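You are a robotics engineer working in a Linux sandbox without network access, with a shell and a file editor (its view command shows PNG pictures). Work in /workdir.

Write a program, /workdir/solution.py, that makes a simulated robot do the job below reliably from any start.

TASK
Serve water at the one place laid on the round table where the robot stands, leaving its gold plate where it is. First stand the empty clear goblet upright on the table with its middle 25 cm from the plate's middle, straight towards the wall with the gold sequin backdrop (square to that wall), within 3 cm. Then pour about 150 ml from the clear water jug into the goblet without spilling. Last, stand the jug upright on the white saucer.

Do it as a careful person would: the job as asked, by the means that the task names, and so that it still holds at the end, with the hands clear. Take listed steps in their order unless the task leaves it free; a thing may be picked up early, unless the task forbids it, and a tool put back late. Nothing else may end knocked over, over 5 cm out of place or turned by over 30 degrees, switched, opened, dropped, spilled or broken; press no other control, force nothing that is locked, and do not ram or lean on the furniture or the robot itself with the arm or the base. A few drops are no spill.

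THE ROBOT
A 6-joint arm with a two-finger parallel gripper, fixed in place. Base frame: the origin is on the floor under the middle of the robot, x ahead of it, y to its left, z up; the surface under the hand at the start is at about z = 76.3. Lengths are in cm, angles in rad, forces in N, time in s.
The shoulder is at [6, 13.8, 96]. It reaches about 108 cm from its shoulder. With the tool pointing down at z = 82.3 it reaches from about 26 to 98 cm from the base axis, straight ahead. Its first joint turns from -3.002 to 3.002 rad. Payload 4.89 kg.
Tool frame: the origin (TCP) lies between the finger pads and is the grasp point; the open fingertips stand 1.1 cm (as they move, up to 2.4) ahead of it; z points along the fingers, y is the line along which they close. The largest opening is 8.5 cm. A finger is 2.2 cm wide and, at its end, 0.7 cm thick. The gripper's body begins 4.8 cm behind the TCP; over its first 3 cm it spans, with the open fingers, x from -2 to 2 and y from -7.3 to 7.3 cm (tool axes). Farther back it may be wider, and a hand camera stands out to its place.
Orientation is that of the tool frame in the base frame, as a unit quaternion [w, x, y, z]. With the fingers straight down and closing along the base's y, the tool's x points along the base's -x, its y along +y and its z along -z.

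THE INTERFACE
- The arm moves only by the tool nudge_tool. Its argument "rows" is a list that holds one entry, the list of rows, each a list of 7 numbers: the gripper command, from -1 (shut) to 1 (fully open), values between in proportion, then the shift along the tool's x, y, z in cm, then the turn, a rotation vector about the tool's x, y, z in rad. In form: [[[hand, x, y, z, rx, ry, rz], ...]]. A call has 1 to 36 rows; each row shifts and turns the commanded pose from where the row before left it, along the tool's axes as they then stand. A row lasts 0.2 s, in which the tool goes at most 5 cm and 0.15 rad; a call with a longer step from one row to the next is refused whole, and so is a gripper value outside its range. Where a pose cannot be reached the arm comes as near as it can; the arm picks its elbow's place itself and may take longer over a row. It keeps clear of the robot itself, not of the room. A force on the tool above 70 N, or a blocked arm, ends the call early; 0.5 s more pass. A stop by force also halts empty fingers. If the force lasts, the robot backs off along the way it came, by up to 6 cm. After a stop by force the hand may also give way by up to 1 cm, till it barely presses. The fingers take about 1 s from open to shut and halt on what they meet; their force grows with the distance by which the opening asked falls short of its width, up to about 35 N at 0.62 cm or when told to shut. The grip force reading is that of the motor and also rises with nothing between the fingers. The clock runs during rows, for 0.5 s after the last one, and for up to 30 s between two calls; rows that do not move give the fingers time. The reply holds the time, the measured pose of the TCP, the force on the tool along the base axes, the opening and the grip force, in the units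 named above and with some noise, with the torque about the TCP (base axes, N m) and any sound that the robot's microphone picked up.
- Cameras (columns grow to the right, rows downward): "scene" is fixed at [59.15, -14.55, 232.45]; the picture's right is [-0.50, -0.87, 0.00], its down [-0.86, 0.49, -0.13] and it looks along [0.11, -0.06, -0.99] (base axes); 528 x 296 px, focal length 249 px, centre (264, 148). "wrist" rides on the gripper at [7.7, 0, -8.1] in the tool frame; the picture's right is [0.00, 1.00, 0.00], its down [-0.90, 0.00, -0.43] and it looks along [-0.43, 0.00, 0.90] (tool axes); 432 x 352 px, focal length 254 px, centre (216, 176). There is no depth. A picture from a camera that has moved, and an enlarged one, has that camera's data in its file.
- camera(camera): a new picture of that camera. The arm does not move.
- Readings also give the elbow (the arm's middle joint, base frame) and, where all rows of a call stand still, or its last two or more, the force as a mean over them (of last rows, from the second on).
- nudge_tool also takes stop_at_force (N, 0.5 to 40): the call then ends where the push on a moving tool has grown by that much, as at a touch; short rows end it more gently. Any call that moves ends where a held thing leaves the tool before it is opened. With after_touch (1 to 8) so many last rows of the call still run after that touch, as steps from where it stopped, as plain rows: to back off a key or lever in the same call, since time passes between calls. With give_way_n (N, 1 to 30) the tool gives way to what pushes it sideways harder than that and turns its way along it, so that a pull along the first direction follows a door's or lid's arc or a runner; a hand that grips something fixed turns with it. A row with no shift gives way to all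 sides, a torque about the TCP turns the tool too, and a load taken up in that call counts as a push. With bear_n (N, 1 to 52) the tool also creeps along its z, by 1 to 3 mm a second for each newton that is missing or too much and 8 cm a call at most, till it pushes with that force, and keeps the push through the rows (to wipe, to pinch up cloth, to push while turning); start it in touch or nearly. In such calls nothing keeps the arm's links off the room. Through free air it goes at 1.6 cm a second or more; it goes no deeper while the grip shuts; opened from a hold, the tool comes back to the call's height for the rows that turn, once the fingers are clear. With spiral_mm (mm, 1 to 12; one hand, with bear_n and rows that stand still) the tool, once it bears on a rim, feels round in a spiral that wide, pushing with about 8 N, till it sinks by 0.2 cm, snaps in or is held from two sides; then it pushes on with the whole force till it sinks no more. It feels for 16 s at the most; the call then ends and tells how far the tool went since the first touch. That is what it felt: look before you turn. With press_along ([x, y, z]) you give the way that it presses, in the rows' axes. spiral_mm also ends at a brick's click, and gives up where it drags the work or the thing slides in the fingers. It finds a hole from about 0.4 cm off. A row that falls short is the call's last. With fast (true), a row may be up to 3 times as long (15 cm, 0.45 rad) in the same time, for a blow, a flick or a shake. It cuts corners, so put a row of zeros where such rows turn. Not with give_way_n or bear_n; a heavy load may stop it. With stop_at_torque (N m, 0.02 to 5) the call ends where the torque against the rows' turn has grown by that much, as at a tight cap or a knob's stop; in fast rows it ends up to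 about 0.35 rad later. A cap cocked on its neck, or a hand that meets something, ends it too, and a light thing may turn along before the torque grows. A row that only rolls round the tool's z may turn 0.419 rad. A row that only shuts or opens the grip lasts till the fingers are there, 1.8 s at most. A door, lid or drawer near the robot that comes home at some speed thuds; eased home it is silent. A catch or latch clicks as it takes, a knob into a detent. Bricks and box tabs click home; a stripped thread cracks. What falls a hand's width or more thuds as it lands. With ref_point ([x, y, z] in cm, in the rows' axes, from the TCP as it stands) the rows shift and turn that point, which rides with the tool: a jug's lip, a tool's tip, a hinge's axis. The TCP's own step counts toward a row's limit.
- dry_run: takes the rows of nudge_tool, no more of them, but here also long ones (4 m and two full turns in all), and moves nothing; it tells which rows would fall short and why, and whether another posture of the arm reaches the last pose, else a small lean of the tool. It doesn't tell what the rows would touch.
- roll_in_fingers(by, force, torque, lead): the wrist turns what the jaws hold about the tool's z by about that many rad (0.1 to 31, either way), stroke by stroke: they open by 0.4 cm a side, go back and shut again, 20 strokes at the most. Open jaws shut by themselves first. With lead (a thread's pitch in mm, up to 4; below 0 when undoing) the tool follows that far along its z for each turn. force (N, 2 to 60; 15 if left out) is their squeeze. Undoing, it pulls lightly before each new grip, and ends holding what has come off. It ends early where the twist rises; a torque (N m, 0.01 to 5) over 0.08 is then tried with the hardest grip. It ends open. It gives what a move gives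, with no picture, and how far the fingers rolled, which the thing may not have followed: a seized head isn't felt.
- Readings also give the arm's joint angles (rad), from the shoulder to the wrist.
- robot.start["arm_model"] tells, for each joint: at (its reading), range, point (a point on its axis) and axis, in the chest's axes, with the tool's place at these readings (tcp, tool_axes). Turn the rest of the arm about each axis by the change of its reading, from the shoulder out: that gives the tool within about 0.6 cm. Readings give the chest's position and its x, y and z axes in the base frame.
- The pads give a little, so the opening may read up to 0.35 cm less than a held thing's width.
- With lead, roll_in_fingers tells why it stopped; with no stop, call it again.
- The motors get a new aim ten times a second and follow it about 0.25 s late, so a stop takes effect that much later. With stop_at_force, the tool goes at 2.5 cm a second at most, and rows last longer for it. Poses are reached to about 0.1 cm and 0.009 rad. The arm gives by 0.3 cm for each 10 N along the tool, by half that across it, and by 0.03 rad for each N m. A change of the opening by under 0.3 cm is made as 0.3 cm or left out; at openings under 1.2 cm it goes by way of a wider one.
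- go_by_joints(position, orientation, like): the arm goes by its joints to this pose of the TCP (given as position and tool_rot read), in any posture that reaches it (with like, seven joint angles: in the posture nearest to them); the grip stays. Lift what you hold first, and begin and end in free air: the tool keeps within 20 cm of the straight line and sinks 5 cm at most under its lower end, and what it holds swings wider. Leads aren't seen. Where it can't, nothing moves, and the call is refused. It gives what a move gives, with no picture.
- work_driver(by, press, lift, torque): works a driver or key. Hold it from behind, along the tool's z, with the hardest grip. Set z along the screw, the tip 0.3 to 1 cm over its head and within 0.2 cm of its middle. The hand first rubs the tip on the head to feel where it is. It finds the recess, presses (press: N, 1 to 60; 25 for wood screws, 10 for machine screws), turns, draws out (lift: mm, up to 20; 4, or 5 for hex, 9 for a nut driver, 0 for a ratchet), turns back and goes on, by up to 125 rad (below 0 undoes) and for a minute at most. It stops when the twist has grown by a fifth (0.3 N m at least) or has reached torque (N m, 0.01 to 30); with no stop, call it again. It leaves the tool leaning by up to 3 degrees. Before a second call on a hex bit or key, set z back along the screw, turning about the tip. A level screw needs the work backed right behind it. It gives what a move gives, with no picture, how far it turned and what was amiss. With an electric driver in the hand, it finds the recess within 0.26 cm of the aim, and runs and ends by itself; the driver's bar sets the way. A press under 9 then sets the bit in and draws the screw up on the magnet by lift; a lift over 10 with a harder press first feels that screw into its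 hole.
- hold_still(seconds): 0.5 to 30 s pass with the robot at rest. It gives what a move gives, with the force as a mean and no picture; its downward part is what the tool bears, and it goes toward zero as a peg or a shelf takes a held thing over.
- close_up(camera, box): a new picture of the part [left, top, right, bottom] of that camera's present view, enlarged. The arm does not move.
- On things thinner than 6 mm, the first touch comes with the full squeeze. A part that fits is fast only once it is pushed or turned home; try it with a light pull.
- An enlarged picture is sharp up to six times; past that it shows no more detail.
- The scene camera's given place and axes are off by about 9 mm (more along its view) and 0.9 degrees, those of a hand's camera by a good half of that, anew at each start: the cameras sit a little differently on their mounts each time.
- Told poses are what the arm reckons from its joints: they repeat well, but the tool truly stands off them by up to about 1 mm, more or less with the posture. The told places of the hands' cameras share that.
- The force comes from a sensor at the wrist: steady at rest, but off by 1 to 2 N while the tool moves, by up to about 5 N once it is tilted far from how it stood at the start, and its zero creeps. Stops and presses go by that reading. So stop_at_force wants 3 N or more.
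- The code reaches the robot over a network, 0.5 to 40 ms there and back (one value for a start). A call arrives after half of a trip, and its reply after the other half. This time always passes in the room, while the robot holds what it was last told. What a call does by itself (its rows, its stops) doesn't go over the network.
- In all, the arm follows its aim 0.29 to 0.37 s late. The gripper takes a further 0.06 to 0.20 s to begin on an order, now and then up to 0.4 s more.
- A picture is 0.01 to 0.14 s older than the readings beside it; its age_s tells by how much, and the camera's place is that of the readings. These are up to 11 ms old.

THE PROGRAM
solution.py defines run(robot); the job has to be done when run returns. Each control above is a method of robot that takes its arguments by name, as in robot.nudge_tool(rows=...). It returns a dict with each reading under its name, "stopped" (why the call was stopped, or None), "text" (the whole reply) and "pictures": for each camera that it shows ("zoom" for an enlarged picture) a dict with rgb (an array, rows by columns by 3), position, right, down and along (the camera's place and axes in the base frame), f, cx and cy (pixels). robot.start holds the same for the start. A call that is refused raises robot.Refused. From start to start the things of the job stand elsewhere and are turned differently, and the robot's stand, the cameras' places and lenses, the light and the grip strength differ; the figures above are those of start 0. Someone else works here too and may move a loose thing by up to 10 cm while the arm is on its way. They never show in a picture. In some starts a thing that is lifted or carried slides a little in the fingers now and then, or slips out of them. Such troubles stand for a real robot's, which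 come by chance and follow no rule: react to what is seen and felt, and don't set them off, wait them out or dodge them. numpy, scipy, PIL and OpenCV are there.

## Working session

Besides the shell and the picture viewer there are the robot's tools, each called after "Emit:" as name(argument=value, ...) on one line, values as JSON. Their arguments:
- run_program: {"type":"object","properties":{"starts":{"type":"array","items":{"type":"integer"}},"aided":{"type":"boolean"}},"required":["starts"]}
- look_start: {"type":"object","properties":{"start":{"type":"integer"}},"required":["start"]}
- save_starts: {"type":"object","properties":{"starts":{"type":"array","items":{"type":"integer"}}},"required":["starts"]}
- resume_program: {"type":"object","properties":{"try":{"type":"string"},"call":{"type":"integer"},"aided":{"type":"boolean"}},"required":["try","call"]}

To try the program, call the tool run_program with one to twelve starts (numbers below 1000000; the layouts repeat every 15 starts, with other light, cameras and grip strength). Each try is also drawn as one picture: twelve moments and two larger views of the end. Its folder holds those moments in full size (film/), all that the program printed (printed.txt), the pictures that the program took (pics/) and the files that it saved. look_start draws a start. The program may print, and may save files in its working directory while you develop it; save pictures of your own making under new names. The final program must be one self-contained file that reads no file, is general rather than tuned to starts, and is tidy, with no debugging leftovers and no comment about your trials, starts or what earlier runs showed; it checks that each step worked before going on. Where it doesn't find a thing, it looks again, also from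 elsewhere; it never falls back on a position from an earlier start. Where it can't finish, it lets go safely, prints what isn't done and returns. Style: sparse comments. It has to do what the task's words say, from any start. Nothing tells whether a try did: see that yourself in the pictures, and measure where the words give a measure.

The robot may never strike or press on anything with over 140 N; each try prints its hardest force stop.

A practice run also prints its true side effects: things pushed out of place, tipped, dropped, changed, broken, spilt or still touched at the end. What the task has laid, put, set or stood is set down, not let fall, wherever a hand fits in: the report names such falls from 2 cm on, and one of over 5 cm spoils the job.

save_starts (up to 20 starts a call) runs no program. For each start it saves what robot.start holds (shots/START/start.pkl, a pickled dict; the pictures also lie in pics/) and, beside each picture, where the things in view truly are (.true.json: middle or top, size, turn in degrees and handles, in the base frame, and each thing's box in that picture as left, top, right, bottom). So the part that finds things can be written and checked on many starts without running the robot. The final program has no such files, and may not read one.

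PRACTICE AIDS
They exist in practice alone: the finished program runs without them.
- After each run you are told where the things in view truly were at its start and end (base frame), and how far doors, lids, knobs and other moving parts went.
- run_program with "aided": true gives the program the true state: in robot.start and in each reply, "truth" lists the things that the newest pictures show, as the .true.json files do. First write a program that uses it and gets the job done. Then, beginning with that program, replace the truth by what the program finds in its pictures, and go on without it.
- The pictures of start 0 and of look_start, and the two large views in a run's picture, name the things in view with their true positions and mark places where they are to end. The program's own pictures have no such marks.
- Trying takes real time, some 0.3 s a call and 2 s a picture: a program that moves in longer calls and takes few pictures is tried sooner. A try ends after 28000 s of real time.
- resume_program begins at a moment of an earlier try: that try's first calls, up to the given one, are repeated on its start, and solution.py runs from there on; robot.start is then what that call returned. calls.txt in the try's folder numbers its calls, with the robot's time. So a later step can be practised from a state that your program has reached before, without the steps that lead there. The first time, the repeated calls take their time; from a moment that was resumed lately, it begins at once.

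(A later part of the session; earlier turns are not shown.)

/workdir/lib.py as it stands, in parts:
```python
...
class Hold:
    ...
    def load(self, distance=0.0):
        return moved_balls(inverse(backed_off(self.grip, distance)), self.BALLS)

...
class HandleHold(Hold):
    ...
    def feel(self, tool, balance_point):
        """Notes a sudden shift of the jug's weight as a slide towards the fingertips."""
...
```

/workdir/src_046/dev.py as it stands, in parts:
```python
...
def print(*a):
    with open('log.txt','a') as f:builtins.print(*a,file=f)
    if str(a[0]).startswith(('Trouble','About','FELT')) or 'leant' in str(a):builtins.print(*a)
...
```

```bash
cd /workdir && sed -n 20,80p runs/047_start90/log.txt | cut -c1-220; cat src/dev.py
```

```text
[52 t=77] inspect jug [76.42  1.39 -0.79  0.  ] err [-0.13  0.13 -0.14]
[54 t=84] swing [-0.64  0.5   1.61  1.76  0.26  1.26] [ 0.    0.    0.    0.01 -0.    0.01] [ 0.04  0.03 -0.03]
[58 t=87] seen_in_place jug True True [-0.13  0.13 -0.14]
[61 t=91] seen_in_place jug True True [-0.13  0.13 -0.14]
!!SLID jug [-0.43  0.08  0.22] call 64 w 1.45 tilt 42
[64 t=102] follow 1.45 41.7 [-2.1, -1.2, -14.5]
[66 t=104] watch_load jug w 1.45 F [-1.79, -1.29, -14.43] slide [-0.    0.12  0.18] [0.2 1.5] tilt 41.7 roll 0.3 ERR [-0.08  0.31  0.14] tilt 42 42 yaw 1
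[66 t=104] take jug (1, 0) 0.6 1 1.45
!!SLID jug [-0.42  0.09 -0.31] call 67 w 1.51 tilt 45
[68 t=115] follow 1.51 40.9 [-0.7, -1.0, -13.6]
[70 t=116] watch_load jug w 1.51 F [-0.82, -1.01, -13.27] slide [-0.13  0.08  0.24] [-1.2  2.3] tilt 46.8 roll -0.7 ERR [0.73 0.08 0.08] tilt 47 46 yaw -2
[70 t=116] clear_view goblet scene True
[72 t=116] seen_in_place goblet True True [0.02 0.02 0.  ]
[73 t=118] follow 1.51 40.4 [-0.4, -1.3, -13.4]
[75 t=119] watch_load jug w 1.51 F [-0.3, -1.31, -13.12] slide [-0.25  0.04  0.18] [-1.6  1.9] tilt 45.7 roll -0.3 ERR [0.67 0.15 0.09] tilt 46 46 yaw -1
[77 t=119] seen_in_place goblet True True [0.02 0.02 0.  ]
[85 t=128] follow 1.51 40.9 [-0.5, -1.1, -13.6]
[93 t=136] follow 1.51 40.7 [-0.5, -1.1, -13.5]
[101 t=145] follow 1.51 40.4 [-0.9, -1.1, -13.1]
[109 t=154] follow 1.51 40.8 [-0.3, -1.6, -13.2]
[117 t=162] follow 1.51 40.4 [-0.5, -0.8, -12.7]
[126 t=171] watch_load jug w 1.51 F [-0.26, -0.88, -13.12] slide [-0.3   0.02  0.18] [-1.9  1.5] tilt 53.6 roll -0.2 ERR [ 0.65  0.17 -0.02] tilt 54 54 yaw -2
[127 t=172] follow 1.51 40.8 [-0.7, -1.0, -13.4]
[135 t=181] follow 1.51 41.0 [-1.0, -0.7, -13.3]
[143 t=189] follow 1.51 41.1 [-0.9, -1.0, -13.4]
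[151 t=198] follow 1.51 40.2 [-1.4, -0.6, -13.3]
[159 t=207] follow 1.51 40.6 [-1.1, -0.7, -13.6]
FELT 0.73 call 165 tilt 1.06
[166 t=214] follow 1.48 41.1 [-0.5, -0.8, -13.1]
[169 t=216] watch_load jug w 1.48 F [-0.69, -0.8, -13.24] slide [-0.41  0.02  0.34] [-1.9  0.5] tilt 61.2 roll -0.8 ERR [ 0.62  0.17 -0.12] tilt 61 62 yaw -1
[170 t=218] follow 1.48 40.8 [-1.1, -1.0, -13.8]
FELT 1.01 call 175 tilt 1.09
[176 t=225] follow 1.48 41.0 [-0.3, -1.1, -13.5]
[180 t=229] follow 1.48 41.9 [-1.5, -0.7, -13.6]
[188 t=238] follow 1.48 40.6 [-1.1, -0.9, -13.2]
[196 t=247] follow 1.48 40.5 [-0.4, -1.0, -13.9]
[204 t=255] follow 1.48 41.1 [-1.4, -1.4, -13.7]
[213 t=265] follow 1.48 41.7 [-1.0, -0.8, -13.1]
[222 t=275] follow 1.48 41.1 [-1.3, -1.2, -12.9]
[231 t=284] follow 1.48 41.4 [-1.3, -0.9, -13.4]
[235 t=289] follow 1.48 41.4 [-1.0, -0.3, -11.7]
[238 t=295] follow 1.45 41.0 [-0.4, -0.7, -11.8]
[240 t=298] follow 1.45 41.5 [-0.2, -0.9, -12.1]
[242 t=301] follow 1.45 41.4 [-0.9, -1.1, -12.0]
[244 t=302] watch_load jug w 1.45 F [-1.03, -1.11, -11.88] slide [-0.53 -0.01  0.69] [-0.7 -0.4] tilt 45.3 roll 1.3 ERR [ 0.84 -0.08 -0.23] tilt 45 46 yaw 1
[244 t=302] pour served 153 max tilt 74.5
[246 t=312] follow 1.45 40.8 [-1.0, -2.0, -12.3]
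[248 t=313] watch_load jug w 1.45 F [-1.06, -1.86, -12.11] slide [-0.55  0.1   0.06] [-2.9  0.4] tilt 41.8 roll -3.7 ERR [0.1  0.32 0.03] tilt 42 42 yaw -3
[248 t=313] clear_view saucer scene True
[250 t=313] seen_in_place saucer True True [0.01 0.01 0.  ]
[251 t=316] follow 1.48 40.9 [-1.5, -1.9, -12.1]
[253 t=318] watch_load jug w 1.48 F [-1.4, -2.03, -12.01] slide [-0.55  0.06  0.05] [-2.9  0.1] tilt 40.1 roll -0.6 ERR [-0.01  0.29  0.02] tilt 40 40 yaw 1
[255 t=318] seen_in_place saucer True True [0.01 0.01 0.  ]
[257 t=327] follow 1.48 41.1 [-0.5, -2.3, 3.0]
   stop@ 259 stopped in row 4: the force on the tool changed by as much as was asked; the commanded pose now lies on the row's line, as far along as the tool got [-3.0, 0.2, -6.6] 1.48
[261 t=334] let_go
[265 t=339] inspect jug [54.78 14.15 -1.31  1.2 ] err [-0.01  0.53 -1.  ]
[269 t=344] inspect plate [40.82 -9.25  0.    0.  ] err [40.82 -9.25  0.    0.  ]
[273 t=348] inspect goblet [ 58.72 -26.51   0.     0.  ] err [ 0.02 -0.01  0.  ]
   volume 160
[278 t=357] swing [-1.16  0.21  2.19  1.04 -0.27  0.27] [ 0.    0.   -0.   -0.01 -0.   -0.01] [ 0.04  0.   -0.  ]
import pickle
np.set_printoptions(precision=2,suppress=True,linewidth=200)
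import builtins
def print(*a):
    with open('log.txt','a') as f:builtins.print(*a,file=f)
    if str(a[0]).startswith(('Trouble','About','FELT')) or 'leant' in str(a):builtins.print(*a)
class Spy:
    """Passes calls on, saves pictures, and keeps the truth for logs only."""
    def __init__(s,robot):
        s.r=robot;s.start=robot.start
        if not all(c in (s.start.get('pictures') or {}) for c in('scene','wrist')):s.start=dict(s.start,pictures={c:robot.camera(camera=c)['pictures'][c] for c in('scene','wrist')})
        s.Refused=robot.Refused;s.n=0;s.last=None,None;s.T={};s.see(robot.start)
    def see(s,d):
        for t in d.get('truth') or []:
            n={'water jug':'jug'}.get(t['name'],t['name'])
            if n in('jug','goblet','saucer') and 'centre' in t or 'plate' in n:
                old=s.T.get(n);s.T[n]=t
                held=W and W[0].hold and W[0].hold.NAME
                if n==held and 'centre' in t and 'tool_rot' in d:
                    w,x,y,z=d['tool_rot'];R=Rotation.from_quat([x,y,z,w]).as_matrix();c=R.T@(np.array(t['centre'])-d['position'])
                    if s.last[0] is W[0].hold and norm(c-s.last[1])>.3:print('!!SLID',n,c-s.last[1],'call',s.n,'w',d['gripper_width'],'tilt',t['tilt'])
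                    s.last=W[0].hold,c
                if old and 'centre' in t and n!=held and norm(np.subtract(old['centre'],t['centre'])[:2])>1: print('!!MOVED',n,old['centre'],old['yaw'],t['centre'],t['yaw'],t['tilt'],'call',s.n)
    def __getattr__(s,name):
        f=getattr(s.r,name)
        def g(**kw):
            d=f(**kw);s.n+=1;s.see(d)
            if name in('camera','close_up'):
                P=list(d['pictures'].values())[0];w=W[0]
                pickle.dump(dict(P,tool=w.arm.pose,truth=dict(s.T),mounts=w.eyes.mounts,things=w.things,grip=w.hold and w.hold.grip,width=w.arm.width),open(f'v{s.n:03d}_{kw["camera"]}_{TAG[-1]}.pkl','wb'))
            if d.get('stopped'):print('   stop@',s.n,d['stopped'][:200],d['wrist_force'],d['gripper_width'])
            x={k:v for k,v in d.items() if k not in SKIP and k!='taken' and 'times' not in k and 'stopped' not in k}
            if x:print('   extra@',s.n,x)
            return d
        return g
SKIP=('time','position','tool_rot','wrist_force','ft_torque','gripper_width','gripper_force','stopped','text','pictures','joint angles','elbow','chest position','chest axes','truth','arm_model','mean force',"joints allow a turn about the tool's z of")
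W=[];TAG=['']
def tplace(n):
    t=W[0].arm.robot.T.get(n)
    if not t or 'centre' not in t:return None
    y=np.radians(t['yaw']);return np.array([*(t['centre'][:2]-2.2*(n=='jug')*heading(y)),y*(n=='jug')])
def perr(n):
    t=tplace(n);p=W[0].things.get(n)
    if t is None or p is None:return p
    return np.array([*(p[:2]-t[:2]),np.degrees(wrap(p[2]-t[2]))*(n=='jug')])
def logged(cls,name,after):
    f=getattr(cls,name)
    def g(self,*a,**k):
        TAG.append(name+'-'+(a[0] if a and isinstance(a[0],str) else W[0].hold.NAME if W and W[0].hold else ''))
        try:r=f(self,*a,**k)
        finally:TAG.pop()
        w=W[0];print(f'[{w.arm.robot.n} t={w.arm.reply["time"]:.0f}]',name,*after(w,r,*a));return r
    setattr(cls,name,g)
_hh=HandleHold.__init__
def hh(self,side,pitch,roll,flip):
    _hh(self,side,pitch,roll,flip);self.side,self.pitch=(side,round(roll)),round(pitch,1)
HandleHold.__init__=hh
_init=Waiter.__init__
def init(self,robot):
    _init(self,Spy(robot));W.append(self)
Waiter.__init__=init
def load_report(w,r,*a):
    h=w.hold;p=h.held(w.arm.pose);s=h.state(p);s0=h.state(compose(w.arm.pose,inverse(h.planned)));t=w.arm.robot.T.get(h.NAME)
    out=[h.NAME,'w',w.arm.width,'F',w.arm.reply.get('mean force'),'slide',compose(inverse(h.grip),h.planned)[0],np.degrees(wrap((s-s0)[3:])).round(1),'tilt',np.degrees(s[4]).round(1),'roll',np.degrees(p[1][2,1]).round(1)]
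    if t and 'centre' in t:out+=['ERR',apply(p,np.array([2.2,0,10.5] if h.NAME=='jug' else [0,0,7.4]))-t['centre'],'tilt',round(np.degrees(np.arccos(p[1][2,2]))),t['tilt'],'yaw',round(np.degrees(wrap(s[3]-np.radians(t['yaw']))))]
    return out
logged(Waiter,'survey',lambda w,r,n:[np.degrees(w.wall).round(1),*[perr(n) for n in OUTLINES]])
logged(Waiter,'inspect',lambda w,r,n:[n,r,'err',perr(n)])
logged(Waiter,'seen_in_place',lambda w,r,n:[n,CONF[-1],r,perr(n)])
logged(Waiter,'clear_view',lambda w,r,n,c:[n,c,r])
logged(Waiter,'turn_jug',lambda w,r:[perr('jug')])
CONF=[];_cf=Eyes.confirms
def cf(*a):
    CONF.append(_cf(*a));return CONF[-1]
Eyes.confirms=cf
PL=[]
def flowlog(name,k):
    f=getattr(Flow,name)
    def g(s,t,v):
        f(s,t,v);a=W[0].arm
        PL.append([k,t,W[0].hold.state(compose(a.pose,inverse(W[0].hold.planned)))[4],W[0].load_state()[4],*a.reply['mean force' if k else 'wrist_force'],*a.reply['ft_torque'],a.width,s.poured(),s.pending()]);np.save('pour.npy',PL)
    setattr(Flow,name,g)
flowlog('tilted',0);flowlog('weighed',1)
logged(Waiter,'pour',lambda w,r:['served',round(w.served),'max tilt',np.degrees(np.array(PL)[:,3].max()).round(1)])
logged(Waiter,'water_in_goblet',lambda w,r:[r])
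logged(Waiter,'free_hand',lambda w,r:[])
_gv=goblet_volume
def goblet_volume(*a):
    r=_gv(*a);print('   volume',r);return r
logged(Waiter,'take',lambda w,r,h,p:[h.NAME,getattr(h,'side',''),getattr(h,'pitch',''),h.flip,w.arm.width])
logged(Waiter,'watch_load',load_report)
logged(Waiter,'follow',lambda w,r,*a:[w.arm.width,w.arm.reply['gripper_force'],w.arm.reply['wrist_force']])
logged(Arm,'swing',lambda w,r,q:[q,w.arm.joints-q,w.arm.pose[0]-tool_pose(q)[0]])
logged(Waiter,'let_go',lambda w,r:[])
FL=[];_fe=HandleHold.feel
def fe(h,tool,p):
    g,b=h.grip,h.imbalance;_fe(h,tool,p);a=W[0].arm;s=h.state(compose(tool,inverse(h.planned)));f=tool[1][:,2]@rz(s[3])[:,:2]
    FL.append([a.robot.n,a.reply['time'],s[4],*h.imbalance,*f,np.nan if b is None else (h.imbalance-b)@f/(f@f),a.width,len(TAG),any(t.startswith('pour') for t in TAG)]);np.save('feel.npy',FL)
    if h.grip is not g:print('FELT',round(FL[-1][7],2),'call',a.robot.n,'tilt',round(s[4],2))
HandleHold.feel=fe
_hp=Eyes.held_pose
def hp(*a):
    r=_hp(*a)
    if r is None:print('   load not seen')
    return r
Eyes.held_pose=hp
def run(robot):
    import traceback
    try:Waiter(robot).serve()
    except Exception:print(traceback.format_exc()[-700:]);builtins.print('CRASHED')
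```

```bash
cd /workdir && cat src/j_job.py
```

```text
# ---------------------------------------------------------------- the job

CLOSE_LOOKS = {"plate": (2, 48), "saucer": (2, 30), "goblet": (9, 28), "jug": (19, 28)}  # height, distance
ENOUGH = 0.85 * SERVING


class Waiter:
    def __init__(self, robot):
        self.arm, self.eyes = Arm(robot), Eyes(robot)
        self.things = self.eyes.things
        self.camera = compose(inverse(self.arm.pose), self.eyes.first["wrist"].told)
        self.wall = None
        self.hold = None
        self.served = 0.0
        self.doubted = []
        self.goblet_placed = False

    # ---- looking

    def look_out(self, azimuth, pitch, height):
        """Takes a picture facing away from the robot."""
        places = [over(SHOULDER[:2] + out * heading(azimuth + aside), height)
                  for aside in (0, 0.15, 0.3, 0.5) for out in (45, 52)]
        postures = [joints_for((place, pointing(azimuth, pitch)), -1) for place in places]
        posture = max(postures, key=lambda q: min(clearance(q, self.things), 5))
        if clearance(posture, self.things) > 0:
            self.arm.travel(posture, self.things)
        return self.eyes.picture()

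    def find_stand(self):
        views = chain([self.eyes.first["scene"]], (self.look_out(turn, 0.5, 42) for turn in (0, -0.7, -1.3, 0.7, 1.4)))
        for view in views:
            match, place = match_stand([view], [0, 0], 150, 1.5, np.arange(0, np.pi, 0.06))
            if match > 0.27:
                self.things["stand"] = place
                return
        raise Trouble("the middle of the table was not found")

    def find_wall(self, ahead):
        for turn in (0.4, 0, 0.9, -0.5, 1.6, 2.4):
            self.wall = match_backdrop(self.look_out(ahead + turn, -0.35, 55))
            if self.wall is not None:
                return
        raise Trouble("the gold backdrop was not found")

    def survey(self, names):
        if "stand" not in self.things:
            self.find_stand()
        stand = self.things["stand"]
        ahead = bearing(stand[:2] - SHOULDER[:2])
        views = [self.look_out(ahead + turn, 0.65, 42) for turn in (0.65, 0)]
        self.eyes.refit_stand(8, 0.16)
        self.find_wall(ahead)
        middle = np.array([*(SHOULDER[:2] + 0.62 * apart(stand, SHOULDER) * heading(ahead + 0.33)), 0, 0])
        views.append(self.eyes.enlarged(over(middle, 5), 40))
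        missing = list(names)
        for turn in (0.3, 1.0, -0.3, None):
            for name in list(missing):
                if self.eyes.find(name, views, middle, 50, witnesses=1 if name == "plate" else 2):
                    missing.remove(name)
                    self.eyes.calibrate(1.6)
            if not missing:
                return
            if turn is not None:
                views.append(self.look_out(ahead + turn, 0.8, 36))
        raise Trouble("not found: " + ", ".join(missing))

    def looks_at(self, target, distance, pitches=(0.5, 0.8, 1.1)):
        """Yields the wrist camera's pictures of the target from different sides, the nearest first."""
        options = []
        for azimuth in bearing(target - SHOULDER) + np.arange(-2.8, 3.3, 0.4):
            for pitch in pitches:
                axes = pointing(azimuth, pitch)
                pose = target - axes @ apply(self.camera, distance * np.array([0, -0.17, 0.985])), axes
                options += [(-norm((q - self.arm.joints) / JOINT_STEP), azimuth, q)
                            for q in (joints_for(pose, 1), joints_for(pose, -1)) if clearance(q, self.things) > 4]
        while options:
            _, taken, posture = best_first(options)[0]
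            options = [option for option in options if abs(option[1] - taken) > 0.5]
            if self.attempt(self.arm.travel, posture, self.things):
                yield self.eyes.picture()

    def inspect(self, name):
        """Finds a thing from close by, near where it was."""
        if name == "saucer" and self.jug_parked():
            return self.things[name]
        height, distance = CLOSE_LOOKS[name]
        for searched in (False, True):
            target, views = over(self.things[name], height), []
            for view in islice(self.looks_at(target, distance), 3):
                views.append(view)
                if self.eyes.find(name, [*views, self.eyes.enlarged(target, 20)], self.things[name], 13):
                    self.eyes.calibrate(0.8)
                    self.eyes.refit_stand(2.5, 0.05)
                    return self.things[name]
            if not searched:
                self.survey([name])
        raise Trouble(f"the {name} is not to be seen")

    def in_sight(self, name, state, camera):
        """Whether a camera would see a thing past the arm, with the load in that state."""
        joints, view = self.hold.joints(state), self.eyes.first[camera]
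        eye = compose(self.hold.tool(state), self.camera) if camera == "wrist" else view.told
        points = apply(standing(self.things[name]), outline_points(name)[::6])
        if joints is None or not view.shows(apply(compose(view.told, inverse(eye)), points)).all():
            return False
        balls = arm_balls(joints, self.hold.load())[0]
        balls = balls[norm(balls[:, :3] - eye[0]) > 6]
        return np.mean([np.all(segment_gap(balls[:, :3], eye[0], point) > balls[:, 3]) for point in points]) > 0.85

    def seen_in_place(self, name):
        """Whether a thing shows where it is noted. Raises Trouble if it shows elsewhere."""
        known = self.things[name]
        views = self.eyes.both(over(known, CLOSE_LOOKS[name][0]), 18)
        seen = self.eyes.confirms(name, views) or self.eyes.find(name, views, known, 13)
        if apart(known, self.things[name]) > 0.6:
            raise Trouble(f"the {name} has been moved")
        return seen

    def doubt_place(self, name):
        """Raises Trouble, for a closer look, the first time that a thing can't be made out in its place."""
        if all(apart(self.things[name], place) > 1 for place in self.doubted):
            self.doubted.append(self.things[name])
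            raise Trouble(f"the {name} is not to be seen in its place")

    def jug_parked(self):
        return not self.hold and "jug" in self.things and self.things["jug"][3] > 0

    def water_in_goblet(self):
        """The volume that two looks at the goblet agree on, or None."""
        volumes = []
        for view in islice(self.looks_at(over(self.things["goblet"], 10), 22, (0.2, 0.3, 0.4)), 4):
            volume = goblet_volume(view, self.things["goblet"])
            if volume is not None:
                for other in volumes:
                    if abs(other - volume) < 15:
                        return (volume + other) / 2
                volumes.append(volume)
        return None

    # ---- handling

    def take(self, hold, place):
        arm, name = self.arm, hold.NAME
        tool = compose(standing(place), hold.grip)
        arm.opening = hold.OPENING
        arm.travel(joints_for(backed_off(tool, hold.APPROACH), hold.flip), self.things)
        try:
            for distance in (hold.APPROACH / 2, 0):
                if not self.seen_in_place(name) and distance:
                    self.doubt_place(name)
                if arm.line(backed_off(tool, distance), 0.4, stop_at_force=4) and norm(arm.aim[0] - tool[0]) > 0.6:
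                    raise Trouble(f"the hand met something on its way to the {name}")
        except Trouble:
            arm.line(backed_off(tool, hold.APPROACH), 1.2)
            raise
        self.hold = hold
        arm.grip(0)
        self.check_grip()
        hold.width = arm.width
        self.carry(hold.rising(place), 1.0)

    def holding(self):
        return self.hold.WIDTHS[0] < self.arm.width < self.hold.WIDTHS[1]

    def check_grip(self):
        if not self.holding():
            raise Trouble(f"the {self.hold.NAME} is not in the hand")

    def check_slide(self):
        if self.hold.slide() > 1.4 or abs(self.arm.width - self.hold.width) > 0.25:
            raise Trouble(f"the {self.hold.NAME} has slid in the fingers")

    def feel_load(self):
        """Rests, checks the grip, and returns the mean force."""
        force = self.arm.rest()
        self.check_grip()
        if isinstance(self.hold, HandleHold):
            self.hold.feel(self.arm.pose, self.arm.balance_point(JUG_WEIGHT))
        return force

    def watch_load(self):
        """Updates how the load sits in the fingers, by sight where the arm doesn't hide it."""
        arm, hold = self.arm, self.hold
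        self.feel_load()
        seen = self.eyes.held_pose("jug", arm.pose, hold.grip) if hold.NAME == "jug" else None
        if seen is not None:
            hold.grip, hold.width = compose(inverse(seen), arm.pose), arm.width

    def load_state(self):
        return self.hold.state(self.hold.held(self.arm.aim))

    def follow(self, states, speed):
        self.arm.trace([self.arm.aim] + [self.hold.tool(state) for state in along(states, Hold.STEP)], speed)

    def carry(self, way, speed=1.5):
        if way is None:
            raise Trouble(f"there is no free way for the {self.hold.NAME}")
        if len(way) > 1:
            self.follow(way, speed)
            self.watch_load()

    def bring(self, way_from, name):
        """Carries the load to a thing, making sure of the thing's place as late as can be."""
        start = self.load_state()
        way = [start, *along(way_from(start) or [], Hold.STEP)]
        clear = [i for i, state in enumerate(way) if self.in_sight(name, state, "scene")]
        self.carry(way[:max(clear, default=0) + 1])
        missed = False
        for camera in ("scene", "wrist"):
            if self.clear_view(name, camera):
                if self.seen_in_place(name):
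                    break
                missed |= self.eyes.has_shown(camera, name)
        else:
            if missed:
                self.doubt_place(name)
        self.carry(way_from(self.load_state()))
        self.seen_in_place(name)

    def clear_view(self, name, camera):
        """Moves the load until the camera has a thing in sight. Returns whether that could be done."""
        start, shifts = self.load_state(), range(-24, 25, 8)
        if self.in_sight(name, start, camera):
            return True
        changes = np.array(list(product(shifts, shifts, (0, 8), np.arange(-2.4, 2.5, 0.3), [0])))
        states = start + changes[np.argsort(norm(changes / Hold.STEP))]
        good = (s for s in states if self.in_sight(name, s, camera) and self.hold.gap(s, self.things) > 3)
        way = first_found(self.hold.way(start, state, self.things) for state in islice(good, 5))
        if way:
            self.carry(way)
        return bool(way)

    def set_down(self, place):
        """Stands the load on the place that it hangs over."""
        arm, hold = self.arm, self.hold
        place = turned(place, self.load_state()[3])
        if hold.NAME == "jug":
            self.follow([self.load_state()] + hold.rising(place + [0, 0, 0, 0.2])[::-1], 0.7)
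            arm.rest()
        if not arm.shift(-4 * UP, 0.12, stop_at_force=3.5):
            raise Trouble(f"the {hold.NAME} did not come to stand")
        self.eyes.put(hold.NAME, place)
        self.let_go()

    def let_go(self):
        hold, self.hold = self.hold, None
        self.arm.grip(hold.OPENING)
        self.arm.line(backed_off(self.arm.aim, hold.APPROACH), 1.2)

    def free_hand(self):
        """Stands whatever the hand holds on the nearest free spot."""
        if not self.hold:
            return
        self.arm.rest()
        if not self.holding():
            self.let_go()
            return
        start = self.load_state()
        if start[4] > READY_TILT:
            self.follow([start, np.array([*start[:2], start[2] + 2, start[3], READY_TILT])], 2)
        self.watch_load()
        start, below = self.load_state(), self.hold.held(self.arm.pose)[0]
        spots = level_grid(below, 40, 4, 0).reshape(-1, 3)
        jug, goblet, saucer, middle = (over(self.things[name]) for name in ("jug", "goblet", "saucer", "stand"))
        among = np.minimum(segment_gap(spots, jug, goblet), segment_gap(spots, saucer, goblet)) < 10
        spots = sorted(spots[among & (norm(spots - middle) < TABLE_RADIUS - 15)], key=lambda spot: apart(spot, below))
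        places = [np.array([*spot[:2], 0, 0]) for spot in spots] + [self.things[self.hold.NAME]]
        for least_room, place in product((2.5, 1.2, 0.2), places):
            way = self.hold.way_to_stand(start, place, self.things, least_room)
            if way:
                self.carry(way)
                self.set_down(place)
                return
        raise Trouble(f"there is no free spot for the {self.hold.NAME}")

    def pour(self):
        """Tilts the jug step by step, weighing it in between."""
        def tilt():
            return self.load_state()[4]

        def aimed(angle):
            return pouring_state(self.things["goblet"], yaw, angle)

        def tilt_by(angle, speed):
            if tilt() + angle > FULL_TILT:
                raise Trouble("the jug gives no more water")
            before = arm.pose[1]
            self.follow([self.load_state(), aimed(tilt() + angle)], speed)
            flow.tilted(arm.reply["time"], -rotvec(arm.pose[1] @ before.T) @ rz(yaw)[:, 1])

        arm, yaw, wanted = self.arm, self.load_state()[3], SERVING - self.served
        flow = Flow(arm.reply["time"])
        watched, rests = tilt(), 0
        try:
            while flow.poured() + 0.3 * flow.pending() < wanted:
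                missing, flowing = wanted + 10 - flow.poured() - flow.pending(), flow.poured() > 4
                if rests >= (8 if flowing else 7) and missing > 6:
                    if not flowing and tilt() > watched + 0.13:
                        self.watch_load()
                        watched = tilt()
                    self.check_slide()
                    tilt_by(min(missing / ML_PER_RAD, 0.03), 1)
                    rests = 0
                elif apart(self.load_state(), aimed(tilt())) > 0.4:
                    self.check_slide()
                    tilt_by(0, 1)
                force = self.feel_load()
                flow.weighed(arm.reply["time"], force)
                rests += 1
            tilt_by(-0.12, 2)
        finally:
            self.served += flow.poured()
        arm.rest(2)
        for share in (1 / 3, 1 / 2, 1):
            self.feel_load()
            tilt_by(share * (READY_TILT - tilt()), 1)
        self.watch_load()

    # ---- the steps

    def place_goblet(self):
        plate = self.inspect("plate")
        goal = np.array([*(plate[:2] + GOBLET_FROM_PLATE * heading(self.wall)), 0, 0])
        for tolerance in (2.6, 2.6) if self.served > 20 else (1.5, 1.5, 2.0, 2.3):
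            self.goblet_placed = apart(self.inspect("goblet"), goal) < tolerance
            if self.goblet_placed:
                return
            self.take(*plan_moving("goblet", goal, self.things))
            self.carry(self.hold.way_to_stand(self.load_state(), goal, self.things))
            self.set_down(goal)
        raise Trouble("the goblet does not stay where it is put")

    def turn_jug(self):
        hold, way, place = plan_turning(self.things)
        self.take(hold, self.things["jug"])
        self.carry(way)
        self.set_down(place)

    def fill_goblet(self):
        def way_from(start):
            options = best_first(pouring_options(hold, start, self.things))[:8]
            return first_found(hold.way(start, goal, self.things) for _, goal in options)

        self.inspect("saucer")
        for _ in range(3):
            jug = self.inspect("jug")
            hold = plan_pouring(self.things)
            if hold:
                break
            self.turn_jug()
        else:
            raise Trouble("there is no way to pour from the jug")
        self.take(hold, jug)
        self.check_slide()
        self.bring(way_from, "goblet")
        self.pour()

    def park_jug(self):
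        for _ in range(3):
            if not self.hold:
                goal = seat(self.things["saucer"])
                if apart(self.inspect("jug"), goal) < 2 and self.eyes.upright("jug"):
                    return
                self.take(*plan_moving("jug", seat(self.inspect("saucer")), self.things))
            goal = seat(self.things["saucer"])
            self.bring(lambda start: self.hold.way_to_stand(start, goal, self.things), "saucer")
            self.set_down(goal)
        raise Trouble("the jug does not stay where it is put")

    def work(self):
        if self.wall is None or any(name not in self.things for name in OUTLINES):
            self.survey(OUTLINES)
        if self.served < ENOUGH:
            self.place_goblet()
            self.fill_goblet()
        self.park_jug()
        self.place_goblet()
        self.served = self.water_in_goblet() or self.served
        if self.served < ENOUGH:
            raise Trouble("there is too little water in the goblet")

    def attempt(self, action, *arguments):
        try:
            action(*arguments)
        except (Trouble, self.arm.robot.Refused) as trouble:
            print(f"Trouble: {trouble}")
            return False
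        return True

    def serve(self):
        home = self.arm.joints
        for _ in range(8):
            if self.attempt(self.free_hand) and self.attempt(self.work):
                break
        if self.attempt(self.free_hand):
            self.attempt(self.arm.travel, home, self.things)
        steps = {"stand the goblet beyond the plate": self.goblet_placed, "pour the water": self.served >= ENOUGH,
                 "stand the jug on the saucer": self.jug_parked()}
        print(f"About {self.served:.0f} ml served.", *(f"Not done: {step}." for step in steps if not steps[step]))


def run(robot):
    Waiter(robot).serve()
```

```bash
cd /workdir && cat src/b_things.py src/c_plan.py src/d_arm.py
```

```text
# ---------------------------------------------------------------- the things' shapes
# Each in its own frame, with the origin under its middle. The jug's x points to its handle.

SAUCER_SEAT = 1.2
GOBLET_HEIGHT, BOWL_WIDEST = 14.8, 10.8
JUG_HEIGHT, JUG_WEIGHT, JUG_BALANCE = 21.0, 12.0, np.array([1.0, 0.0, 7.1])
JUG_LIP, JUG_TOE = np.array([-6.35, 0.0, 20.9]), np.array([-5.3, 0.0, 0.0])
HANDLE_GRIP, HANDLE_SLOPE = np.array([9.9, 0.0, 11.0]), 0.33
HANDLE_LINE = np.array([[4.7, 0, 17.8], [6.8, 0, 18.7], [9.0, 0, 17.7], [10.1, 0, 15.7], [10.3, 0, 13.6],
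                        [9.9, 0, 11.0], [9.0, 0, 8.4], [7.8, 0, 6.3], [6.2, 0, 5.3]])
JUG_BALLS = np.vstack(
    [np.column_stack([ring(r - 2, z, 10), np.full(10, 2.2)])
     for r, z in ((5.1, 1.8), (6.0, 5), (5.8, 8.5), (5.4, 12), (4.9, 16), (5.0, 19.4))]
    + [np.column_stack([HANDLE_LINE, np.full(len(HANDLE_LINE), 1.4)]), [[-5.6, 0, 20.4, 0.9]]])
GOBLET_BALLS = np.array([[0, 0, 1, 3.3], [0, 0, 5.3, 3.3], [0, 0, 10, 4.2], [0, 0, 13, 4.3]])
FRAME_CORNERS = np.array([[-16, 0, 113], [-37.3, 0, 58], [-14.7, 0, 1], [14.7, 0, 1], [37.3, 0, 58], [16, 0, 113]])
BULK = {"plate": [(16.7, 0, 1.8)], "saucer": [(7.5, 0, 2.0)], "goblet": [(4.0, 0, GOBLET_HEIGHT)],
        "jug": [(6.0, 0, JUG_HEIGHT + 1)], "stand": [(19, 0, 0.6), (19, 23, 45), (27, 44, 70)]}


def seat(saucer):
    return np.array([*saucer[:3], SAUCER_SEAT])


def leaning(lean):
    """The turn about its middle of a jug that stands askew in the saucer's hollow."""
    axes = rotation([*lean, 0])
    return JUG_HEIGHT / 2 * (UP - axes[:, 2]), axes


# ---------------------------------------------------------------- planning

CARRY_TILT, READY_TILT, FULL_TILT = 0.7, 0.8, 1.5


def room_gap(balls, things):
    points = balls[:, :3]
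    gaps = [np.full(len(balls), np.inf)]
    for name, place in things.items():
        gaps += [cylinder_gap(points, place, *size) for size in BULK[name]]
        if name == "stand":
            corners = apply(standing(place), FRAME_CORNERS)
            gaps += [segment_gap(points, a, b) - 1.3 for a, b in zip(corners, corners[1:])]
        if name == "jug":
            gaps.append(segment_gap(points, *apply(standing(place), np.array([[7, 0, 7], [8.4, 0, 16.6]]))) - 3)
    return (np.min(gaps, axis=0) - balls[:, 3]).min()


def clearance(q, things, load=np.zeros((0, 4))):
    if q is None:
        return -np.inf
    balls, own_gap, load_gap = arm_balls(q, load)
    table_gap = np.min(balls[len(load):, 2] - balls[len(load):, 3]) - TABLE
    return min(room_gap(balls, things), table_gap, load_gap) if own_gap > 0 else own_gap


def without(things, *names):
    return {name: place for name, place in things.items() if name not in names}


def between(a, b, step):
    count = int(np.ceil(norm((b - a) / step))) or 1
    return a + np.arange(1, count + 1)[:, None] / count * (b - a)


def along(way, step):
    return [state for a, b in zip(way, way[1:]) for state in between(a, b, step)]


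def best_first(options):
    return sorted(options, key=lambda option: -option[0])


def first_found(results):
    return next(filter(None, results), None)


def find_way(start, goal, free, low, high, step, tries, may_turn=lambda state: True):
    """Corners of a short free way through a box of states (RRT-connect), or None."""
    def open_way(a, b):
        return all(free(state) for state in RANDOM.permutation(between(a, b, step)))

    def grow(tree, aim, most):
        way = min(tree, key=lambda w: norm((w[-1] - aim) / step))
        last = None
        for state in between(way[-1], aim, step)[:most]:
            if not free(state):
                break
            if may_turn(state):
                last = state
        if last is None:
            return None
        tree.append(way + [last])
        return tree[-1]

    if open_way(start, goal):
        return [start, goal]
    trees = [[start]], [[goal]]
    for turn in range(tries):
        one = grow(trees[turn % 2], RANDOM.uniform(low, high), 12)
        other = one and grow(trees[1 - turn % 2], one[-1], None)
        if other and np.allclose(one[-1], other[-1]):
            way = (one + other[-2::-1])[::-1 if turn % 2 else 1]
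            break
    else:
        return None
    for _ in range(3):
        way = [way[0], *filter(may_turn, along(way, 4 * step)[:-1]), way[-1]]
        kept = [0]
        while kept[-1] < len(way) - 1:
            i = kept[-1]
            kept.append(next((j for j in range(len(way) - 1, i + 1, -1) if open_way(way[i], way[j])), i + 1))
        way = [way[i] for i in reversed(kept)]
    return way[::-1]


def backed_off(pose, distance):
    return pose[0] - distance * pose[1][:, 2], pose[1]


class Hold:
    """One way to hold a thing, and the ways along which it can then be carried.

    The grip is the tool's pose in the thing's frame, the width the opening at which that was last known.
    The thing's state is the place (x, y, z) of its pivot, its yaw and its tilt.
    """

    STEP = np.array([2, 2, 2, 0.08, 0.08])

    def __init__(self, grip, flip, merit):
        self.planned = self.grip = grip
        self.width = None
        self.flip, self.merit = flip, merit

    def pose(self, state):
        axes = rz(state[3]) @ ry(-state[4])
        return state[:3] - axes @ self.PIVOT, axes

    def state(self, pose):
        axes = pose[1]
        return np.array([*apply(pose, self.PIVOT), bearing(axes[:, 1]) - np.pi / 2, np.arctan2(axes[2, 0], axes[2, 2])])

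    def tool(self, state):
        return compose(self.pose(state), self.grip)

    def held(self, tool):
        return compose(tool, inverse(self.grip))

    def joints(self, state):
        return joints_for(self.tool(state), self.flip)

    def rising(self, place):
        return [self.state(standing(place, lift)) for lift in (0, 2.5)]

    def slide(self):
        """How far the thing has slid towards the fingertips."""
        return compose(inverse(self.grip), self.planned)[0][2]

    def load(self, distance=0.0):
        return moved_balls(inverse(backed_off(self.grip, distance)), self.BALLS)

    def gap(self, state, things, distance=0.0):
        """The room for the arm and the thing, with the hand that far from its grip."""
        joints = joints_for(backed_off(self.tool(state), distance), self.flip)
        return clearance(joints, without(things, self.NAME), self.load(distance))

    def standing_gap(self, place, things):
        """The room as the arm takes the thing from the place or leaves it there."""
        states = self.rising(place)
        things = without(things, "saucer") if place[3] else things
        least = min(self.gap(states[0], things, distance) for distance in np.linspace(0, self.APPROACH, 3))
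        return least if least < 0 else min(least, *(self.gap(state, things) for state in states[::-2]))

    def turns_to(self, start, goal):
        """The goal with its yaw counted so that the wrist gets there without passing a joint's end."""
        turn = wrap(goal[3] - start[3])
        for whole in (turn, turn - 2 * np.pi * np.sign(turn)):
            goal = np.array([*goal[:3], start[3] + whole, goal[4]])
            joints = [q for q in map(self.joints, np.linspace(start, goal, 14)) if q is not None]
            if len(joints) > 1 and np.abs(np.diff(joints, axis=0)).max() < 2.5:
                return goal
        return None

    def way(self, start, goal, things):
        def free(state):
            margin = min(3.0, *(gap + 0.2 * norm((state - end) / self.STEP) for end, gap in ends))
            return self.gap(state, things) > margin

        if self.joints(goal) is None:
            return None
        ends = [(state, self.gap(state, things) - 0.3) for state in (start, goal)]
        low = np.minimum(start, goal) - [20, 20, 0, 0.6, 0]
        high = np.maximum(start, goal) + [20, 20, 20, 0.6, 0]
        return find_way(start, goal, free, low, high, self.STEP, 500)

    def way_to_stand(self, start, place, things, least_room=0.2):
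        """A way to just over the place, ending at the yaw that suits the arm best."""
        options = []
        for yaw in start[3] + np.arange(-np.pi, np.pi, np.pi / 24):
            place = turned(place, yaw)
            room = self.standing_gap(place, things)
            fits = room > least_room and self.standing_gap(place, {}) > 1.5
            goal = self.turns_to(start, self.rising(place)[-1]) if fits else None
            if goal is not None:
                options.append((min(room, 3) - 0.6 * abs(goal[3] - start[3]), goal))
        return first_found(self.way(start, goal, things) for _, goal in best_first(options)[:8])


class BowlHold(Hold):
    """From the side, round the widest part of the goblet, so that it hangs from the fingers."""

    NAME, PIVOT, BALLS = "goblet", np.zeros(3), GOBLET_BALLS
    OPENING, WIDTHS, APPROACH = FULL_OPENING, (7.0, 8.2), 10.0

    def __init__(self, pitch, flip):
        super().__init__((BOWL_WIDEST * UP, pointing(0, pitch)), flip, -3 * pitch)


class RimHold(Hold):
    """From above, by the jug's wall. It serves to turn the jug, not to pour."""

    NAME, PIVOT, BALLS = "jug", np.zeros(3), JUG_BALLS
    OPENING, WIDTHS, APPROACH = 3.0, (-0.5, 1.0), 6.0

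    def __init__(self, around, pitch, roll, flip):
        axes = pointing(around + np.pi / 2, pitch) @ rz(roll)
        super().__init__((np.array([*4.7 * heading(around), 19.3]), axes), flip, -3 * abs(pitch - np.pi / 2))


class HandleHold(Hold):
    """From one side of the jug, with a finger through its handle. The steeper, the firmer."""

    NAME, PIVOT, BALLS = "jug", JUG_LIP, JUG_BALLS
    OPENING, WIDTHS, APPROACH = 3.6, (1.0, 3.0), 8.0

    def __init__(self, side, pitch, roll, flip):
        axes = ry(HANDLE_SLOPE) @ pointing(side * np.pi / 2, pitch) @ rz(roll)
        depth, merit = (0.8, 5 * pitch) if pitch < 0.85 else (0.5, 2.0)
        super().__init__((HANDLE_GRIP + depth * axes[:, 2], axes), flip, merit)
        self.imbalance = None

    def feel(self, tool, balance_point):
        """Notes a sudden shift of the jug's weight as a slide towards the fingertips."""
        jug = compose(tool, inverse(self.planned))
        level = rz(self.state(jug)[3])[:, :2]
        fingers = tool[1][:, 2] @ level
        before, self.imbalance = self.imbalance, (balance_point - apply(jug, JUG_BALANCE)) @ level
        if before is not None:
            slide = (self.imbalance - before) @ fingers / (fingers @ fingers)
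            if 0.6 < slide < 3:
                self.grip = backed_off(self.grip, slide)

    def rising(self, place):
        """Upright, the jug would lever the fingers open: it is rolled onto its toe and carried leaning."""
        toe = apply(standing(place), JUG_TOE)
        states = []
        for tilt, lift in [(tilt, 0) for tilt in np.linspace(0, CARRY_TILT - 0.1, 6)] + [(CARRY_TILT, 5)]:
            axes = rz(place[2]) @ ry(-tilt)
            states.append(self.state((toe + lift * UP - axes @ JUG_TOE, axes)))
        return states


def handle_holds():
    return [HandleHold(*way) for way in product((1, -1), (0.6, 0.7, 0.8, 0.9), (0, np.pi), (1, -1))]


def plan_moving(name, goal, things):
    """The best hold for moving a thing to the goal, and the thing's place with the yaw that it is taken at."""
    place = things[name]
    if name == "jug":
        choices = [(hold, place, 0) for hold in handle_holds()]
    else:
        choices = [(BowlHold(pitch, flip), turned(place, bearing(place[:2] - SHOULDER[:2]) + turn), 0.5 * abs(turn))
                   for pitch in (0.25, 0.35) for flip in (-1, 1) for turn in np.arange(-1.6, 1.7, 0.2)]
    rooms = [hold.standing_gap(start, things) for hold, start, _ in choices]
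    options = [(min(room, 3) + hold.merit - cost, hold, start)
               for room, (hold, start, cost) in zip(rooms, choices) if room > 0.3]
    for _, hold, start in best_first(options)[:8]:
        if hold.way_to_stand(hold.rising(start)[-1], goal, things):
            return hold, start
    raise Trouble(f"there is no way to move the {name}")


def pouring_state(goblet, yaw, tilt):
    """The lip stays short of the goblet's middle, since the stream arcs forwards."""
    height = GOBLET_HEIGHT + np.interp(tilt, [0.6, 1.17], [5.5, 2.1])
    return np.array([*over(goblet[:2] + 1.0 * heading(yaw), height), yaw, tilt])


def pouring_options(hold, start, things):
    """The states from which the jug can pour into the goblet, each with its merit."""
    options = []
    for yaw in start[3] + np.arange(-np.pi, np.pi, 0.1):
        room = np.inf
        for tilt in np.linspace(FULL_TILT, READY_TILT, 5):
            if room > 0.5:
                room = min(room, hold.gap(pouring_state(things["goblet"], yaw, tilt), without(things, "goblet")))
        goal = hold.turns_to(start, pouring_state(things["goblet"], yaw, READY_TILT)) if room > 0.5 else None
        if goal is not None:
            options.append((min(room, 3) - 0.4 * abs(goal[3] - start[3]), goal))
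    return options


def plan_pouring(things):
    """The best hold on the jug for pouring and then standing it on the saucer, or None."""
    options = []
    for hold in handle_holds():
        start = hold.rising(things["jug"])[-1]
        room = hold.standing_gap(things["jug"], things)
        if room > 0.3:
            options += [(merit + min(room, 3) + hold.merit, hold, start, goal)
                        for merit, goal in best_first(pouring_options(hold, start, things))[:2]]
    for _, hold, start, goal in best_first(options)[:12]:
        if hold.way(start, goal, things) and hold.way_to_stand(goal, seat(things["saucer"]), things):
            return hold
    return None


def plan_turning(things):
    """A hold on the jug's rim, and a way to a place close by where its handle can be taken."""
    jug = things["jug"]
    holds = [RimHold(*way) for way in product((-2.2, -1.6, -1.0, 1.0, 1.6, 2.2), np.pi / 2 + np.arange(-0.6, 0.7, 0.3),
                                              (0, np.pi), (1, -1))]
    options = [(min(hold.standing_gap(jug, things), 3), hold) for hold in holds]
    holds = [hold for _, hold in best_first((room + hold.merit, hold) for room, hold in options if room > 0.3)]
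    inwards, away = bearing(things["goblet"] - jug), bearing(jug[:2] - SHOULDER[:2])
    turns = sorted((wrap(away + aside - jug[2]) for aside in (-1.9, -1.4, 1.4, 1.9)), key=abs)
    for shift, turn in product((0, 4, 8, 12), turns):
        place = jug + [*shift * heading(inwards), turn, 0]
        handle_hold = plan_pouring({**things, "jug": place})
        if handle_hold and handle_hold.standing_gap(place, things) > 2:
            for hold in (hold for hold in holds if hold.standing_gap(place, things) > 1):
                way = hold.way(hold.rising(jug)[-1], hold.rising(place)[-1], things)
                if way:
                    return hold, way, place
    raise Trouble("the jug's handle can't be reached")


# ---------------------------------------------------------------- moving

JOINT_STEP = np.array([0.03, 0.03, 0.04, 0.06, 0.07, 0.14])
SENSOR_BEHIND = 14.5


class Arm:
    """Moves the tool along given poses and keeps the newest readings."""

    def __init__(self, robot):
        self.robot = robot
        self.opening = FULL_OPENING
        self.read(robot.start)
        self.aim = self.pose

    def read(self, reply):
        w, x, y, z = reply["tool_rot"]
        self.reply = reply
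        self.pose = np.array(reply["position"], float), Rotation.from_quat([x, y, z, w]).as_matrix()
        self.joints = np.delete(reply["joint angles"], 2)
        self.width = reply["gripper_width"]

    def send(self, poses, **options):
        """One row for each pose. Returns whether a touch that was asked for ended the move."""
        hand = 2 * self.opening / FULL_OPENING - 1
        for first in range(0, len(poses), 36):
            rows = []
            for pose in poses[first:first + 36]:
                shift, turn = compose(inverse(self.aim), pose)
                rows.append([float(v) for v in (hand, *shift, *rotvec(turn))])
                self.aim = pose
            self.read(self.robot.nudge_tool(rows=[rows], **options))
            stopped = self.reply["stopped"]
            shift, turn = compose(inverse(self.aim), self.pose)
            if stopped or (first + 36 >= len(poses) and (norm(shift) > 1.5 or norm(rotvec(turn)) > 0.12)):
                self.aim = self.pose
                if stopped and "as was asked" in stopped:
                    return True
                raise Trouble(stopped or "the arm fell short of its aim")
        return False

    def trace(self, poses, speed, **options):
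        """Follows closely spaced poses at speed (cm a row), easing in and out."""
        places = np.array([pose[0] for pose in poses])
        axes = np.array([pose[1] for pose in poses])
        turns = rotvec(axes[:-1].transpose(0, 2, 1) @ axes[1:])
        costs = np.maximum(norm(np.diff(places, axis=0)), 32 * norm(turns)) / speed + 1e-9
        count = int(np.ceil(costs.sum())) + 2
        pace = np.minimum(np.minimum(np.arange(count), np.arange(count)[::-1]) + 1, 3)
        marks = np.interp(np.cumsum(pace) / pace.sum() * costs.sum(), np.cumsum([0, *costs]), range(len(poses)))
        rows = []
        for mark in marks:
            i = min(int(mark), len(turns) - 1)
            share = mark - i
            rows.append((places[i] + share * (places[i + 1] - places[i]), axes[i] @ rotation(share * turns[i])))
        return self.send(rows, **options)

    def line(self, pose, speed=2.0, **options):
        return self.trace([self.aim, pose], speed, **options)

    def shift(self, by, speed=1.0, **options):
        return self.line((self.aim[0] + by, self.aim[1]), speed, **options)

    def grip(self, opening):
        self.opening = opening
        self.send([self.aim] * 3)

    def rest(self, seconds=0.5):
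        """Waits, and returns the mean force."""
        self.read(self.robot.hold_still(seconds=seconds))
        return np.array(self.reply["mean force"])

    def balance_point(self, weight):
        """A point plumb with the load's centre of gravity, from the torque about the wrist's sensor."""
        lever = SENSOR_BEHIND * self.pose[1][:, 2]
        torque = 100 * np.array(self.reply["ft_torque"]) + np.cross(lever, self.reply["wrist_force"])
        return self.pose[0] - lever + np.cross(torque, UP) / weight

    def travel(self, goal, things):
        """Takes the empty hand to the joint angles goal, clear of all things."""
        def free(q):
            margin = min(room, *(gap + 0.25 * norm((q - end) / JOINT_STEP) for end, gap in ends))
            return clearance(q, things) > margin

        def bent(q):
            return abs(q[4]) > 0.25

        ends = [(q, clearance(q, things) - 0.3) for q in (self.joints, goal)]
        for room, detour in ((4, 0.7), (3, 1.2), (2, 1.2)):
            low = np.maximum(np.minimum(self.joints, goal) - detour, JOINT_LOW)
            high = np.minimum(np.maximum(self.joints, goal) + detour, JOINT_HIGH)
            way = find_way(self.joints, goal, free, low, high, JOINT_STEP, 1500, may_turn=bent)
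            if way:
                break
        else:
            raise Trouble("there is no free way for the arm")
        # A straight wrist leaves the posture open, so those stretches are crossed by the joints.
        for number, (is_bent, stretch) in enumerate(groupby(along(way, JOINT_STEP / 2), bent)):
            if is_bent:
                stretch = list(stretch)
                if number:
                    self.swing(stretch[0])
                self.trace([self.aim] + [tool_pose(q) for q in stretch], 3.5)
        self.rest()
        if np.abs(self.joints - goal).max() > 0.15:
            raise Trouble("the arm did not reach its posture")

    def swing(self, q):
        position, axes = tool_pose(q)
        try:
            self.read(self.robot.go_by_joints(position=position.tolist(), like=np.insert(q, 2, 0).tolist(),
                                              orientation=np.roll(Rotation.from_matrix(axes).as_quat(), 1).tolist()))
        except self.robot.Refused as refusal:
            raise Trouble(str(refusal)) from refusal
        self.aim = self.pose
        if self.reply["stopped"] or np.abs(self.joints - q).max() > 0.15:
            raise Trouble(self.reply["stopped"] or "the arm did not reach its posture")
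```

```bash
cd /workdir && python3 -c "
import numpy as np
np.set_printoptions(precision=2,suppress=True,linewidth=200)
F=np.load('runs/047_start90/feel.npy')
for r in F:
    if 155<r[0]<195 or r[0]>230: print(r)
"; cat w5.py; python3 w5.py 'runs/047_start90' 2>&1 | tail -20
```

```text
[156.   203.3    1.03   0.5    1.48   0.36   0.83   0.08   1.51   2.     1.  ]
[157.   204.3    1.03   0.4    1.31   0.36   0.83  -0.21   1.51   2.     1.  ]
[158.   205.4    1.03   0.25   1.17   0.36   0.83  -0.21   1.51   2.     1.  ]
[160.   207.7    1.06   0.13   1.21   0.38   0.83  -0.01   1.51   2.     1.  ]
[161.   208.8    1.06   0.32   1.49   0.38   0.83   0.36   1.51   2.     1.  ]
[162.   209.8    1.06   0.61   1.26   0.38   0.83  -0.1    1.51   2.     1.  ]
[163.   210.9    1.06   0.78   1.55   0.38   0.83   0.37   1.51   2.     1.  ]
[164.   211.9    1.06   0.22   1.25   0.38   0.83  -0.55   1.51   2.     1.  ]
[165.   212.9    1.06   1.04   1.61   0.38   0.83   0.73   1.51   2.     1.  ]
[167.   215.3    1.06   0.95   1.88   0.38   0.83   0.23   1.48   2.     1.  ]
[168.   216.4    1.06   0.56   1.39   0.38   0.83  -0.66   1.48   3.     1.  ]
[171.   219.1    1.09   0.11   1.4    0.39   0.84  -0.2    1.48   2.     1.  ]
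[172.   220.2    1.09   0.52   0.96   0.39   0.84  -0.24   1.48   2.     1.  ]
[173.   221.2    1.09   0.08   1.23   0.39   0.84   0.06   1.48   2.     1.  ]
[174.   222.2    1.09   0.01   0.63   0.39   0.84  -0.62   1.48   2.     1.  ]
[175.   223.3    1.09   0.44   1.45   0.39   0.84   1.01   1.48   2.     1.  ]
[177.   225.9    1.09   0.76   1.6    0.39   0.84   0.3    1.48   2.     1.  ]
[178.   226.9    1.09   0.42   1.45   0.39   0.84  -0.31   1.48   2.     1.  ]
[179.   227.9    1.09   0.54   1.03   0.39   0.84  -0.36   1.48   2.     1.  ]
[181.   230.3    1.12   0.54   1.22   0.4    0.84   0.18   1.48   2.     1.  ]
[182.   231.3    1.12   0.4    1.32   0.4    0.84   0.03   1.48   2.     1.  ]
[183.   232.4    1.12   0.31   1.08   0.4    0.84  -0.27   1.48   2.     1.  ]
[184.   233.4    1.12   0.47   1.06   0.4    0.84   0.05   1.48   2.     1.  ]
[185.   234.5    1.12   0.73   1.43   0.4    0.84   0.48   1.48   2.     1.  ]
[186.   235.5    1.12   0.39   1.25   0.4    0.84  -0.33   1.48   2.     1.  ]
[187.   236.6    1.12   0.35   1.31   0.4    0.84   0.04   1.48   2.     1.  ]
[189.   239.     1.15   0.54   1.26   0.41   0.83   0.04   1.48   2.     1.  ]
[190.   240.1    1.15   0.44   1.26   0.41   0.83  -0.05   1.48   2.     1.  ]
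[191.   241.1    1.15   0.41   1.25   0.41   0.83  -0.03   1.48   2.     1.  ]
[192.   242.2    1.15   0.49   1.37   0.41   0.83   0.16   1.48   2.     1.  ]
[193.   243.2    1.15   0.54   1.39   0.41   0.83   0.04   1.48   2.     1.  ]
[194.   244.2    1.15   0.41   1.36   0.41   0.83  -0.09   1.48   2.     1.  ]
[232.   285.3    1.29  -0.2    0.08   0.46   0.83  -0.08   1.48   2.     1.  ]
[233.   286.3    1.29  -0.18   0.     0.46   0.83  -0.07   1.48   2.     1.  ]
[234.   287.4    1.29  -0.2   -0.04   0.46   0.83  -0.05   1.48   2.     1.  ]
[237.   292.5    1.18  -0.25  -0.     0.42   0.84   0.01   1.48   2.     1.  ]
[239.   295.7    1.05  -0.05  -0.03   0.37   0.84   0.07   1.45   2.     1.  ]
[241.   299.1    0.92  -0.19  -0.     0.31   0.84  -0.03   1.45   2.     1.  ]
[243.   302.2    0.8   -0.24   0.07   0.25   0.85   0.06   1.45   3.     1.  ]
[247.   313.2    0.72  -0.16  -0.25   0.22   0.83  -0.34   1.45   2.     0.  ]
[252.   317.5    0.7   -0.    -0.18   0.2    0.86   0.11   1.48   2.     0.  ]
import glob,re,pickle,sys
from lib import *
np.set_printoptions(precision=1,suppress=True,linewidth=200)
HP=np.array([10.29,0,13.3])
def YAW(R):return bearing(R[:,0])
COST=[]
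def true_pose(P):
    """Jug pose from the truth's middle, turn and tilt, with the handle between the pads."""
    t=P['truth']['jug'];p0=compose(P['tool'],inverse(P['grip']))
    def pose(x):return compose(compose(P['tool'],(x[:3],rotation(x[3:]))),inverse(P['grip']))
    def f(x):
        p=pose(x);h=apply(inverse(P['tool']),apply(p,HANDLE_GRIP))
        return [*(apply(p,np.array([2.2,0,10.5]))-t['centre'])/.08,wrap(YAW(p[1])-np.radians(t['yaw']))/.007,*(apply(p,HP)-t['handles'][0])/.08,(np.arccos(p[1][2,2])-np.radians(t['tilt']))/.007,h[1]/.4,*x[:3]/.5,*x[3:]/.2]
    r=least_squares(f,np.zeros(6));COST.append(r.fun[:9]);return pose(r.x)
if __name__=='__main__':
  for d in sorted(sum((glob.glob(a) for a in sys.argv[1:]),[])):
    try:L=open(d+'/log.txt').read()
    except:continue
    fs=sorted(glob.glob(d+'/v*watch*.pkl'))
    for m in re.finditer(r'\[(\d+) t=\d+\] pour served',L):
        c=[f for f in fs if int(f.split('/v')[1][:3])<=int(m.group(1))]
        P,Q=[pickle.load(open(f,'rb')) for f in c[-2:]]
        if not P['truth']:continue
        P['grip']=Q['grip'];p0=compose(P['tool'],inverse(P['grip']));p=true_pose(P)
        yaw=bearing(p0[1][:,1])-np.pi/2
        print(d[5:],'unseen' if 'not seen\n[%d '%int(c[-2].split('/v')[1][:3]) in L else 'seen  ',(apply(p,JUG_LIP)-apply(p0,JUG_LIP))@rz(yaw),P['truth']['jug']['tilt'])
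047_start90 seen   [ 0.1 -1.   0.3] 62
```

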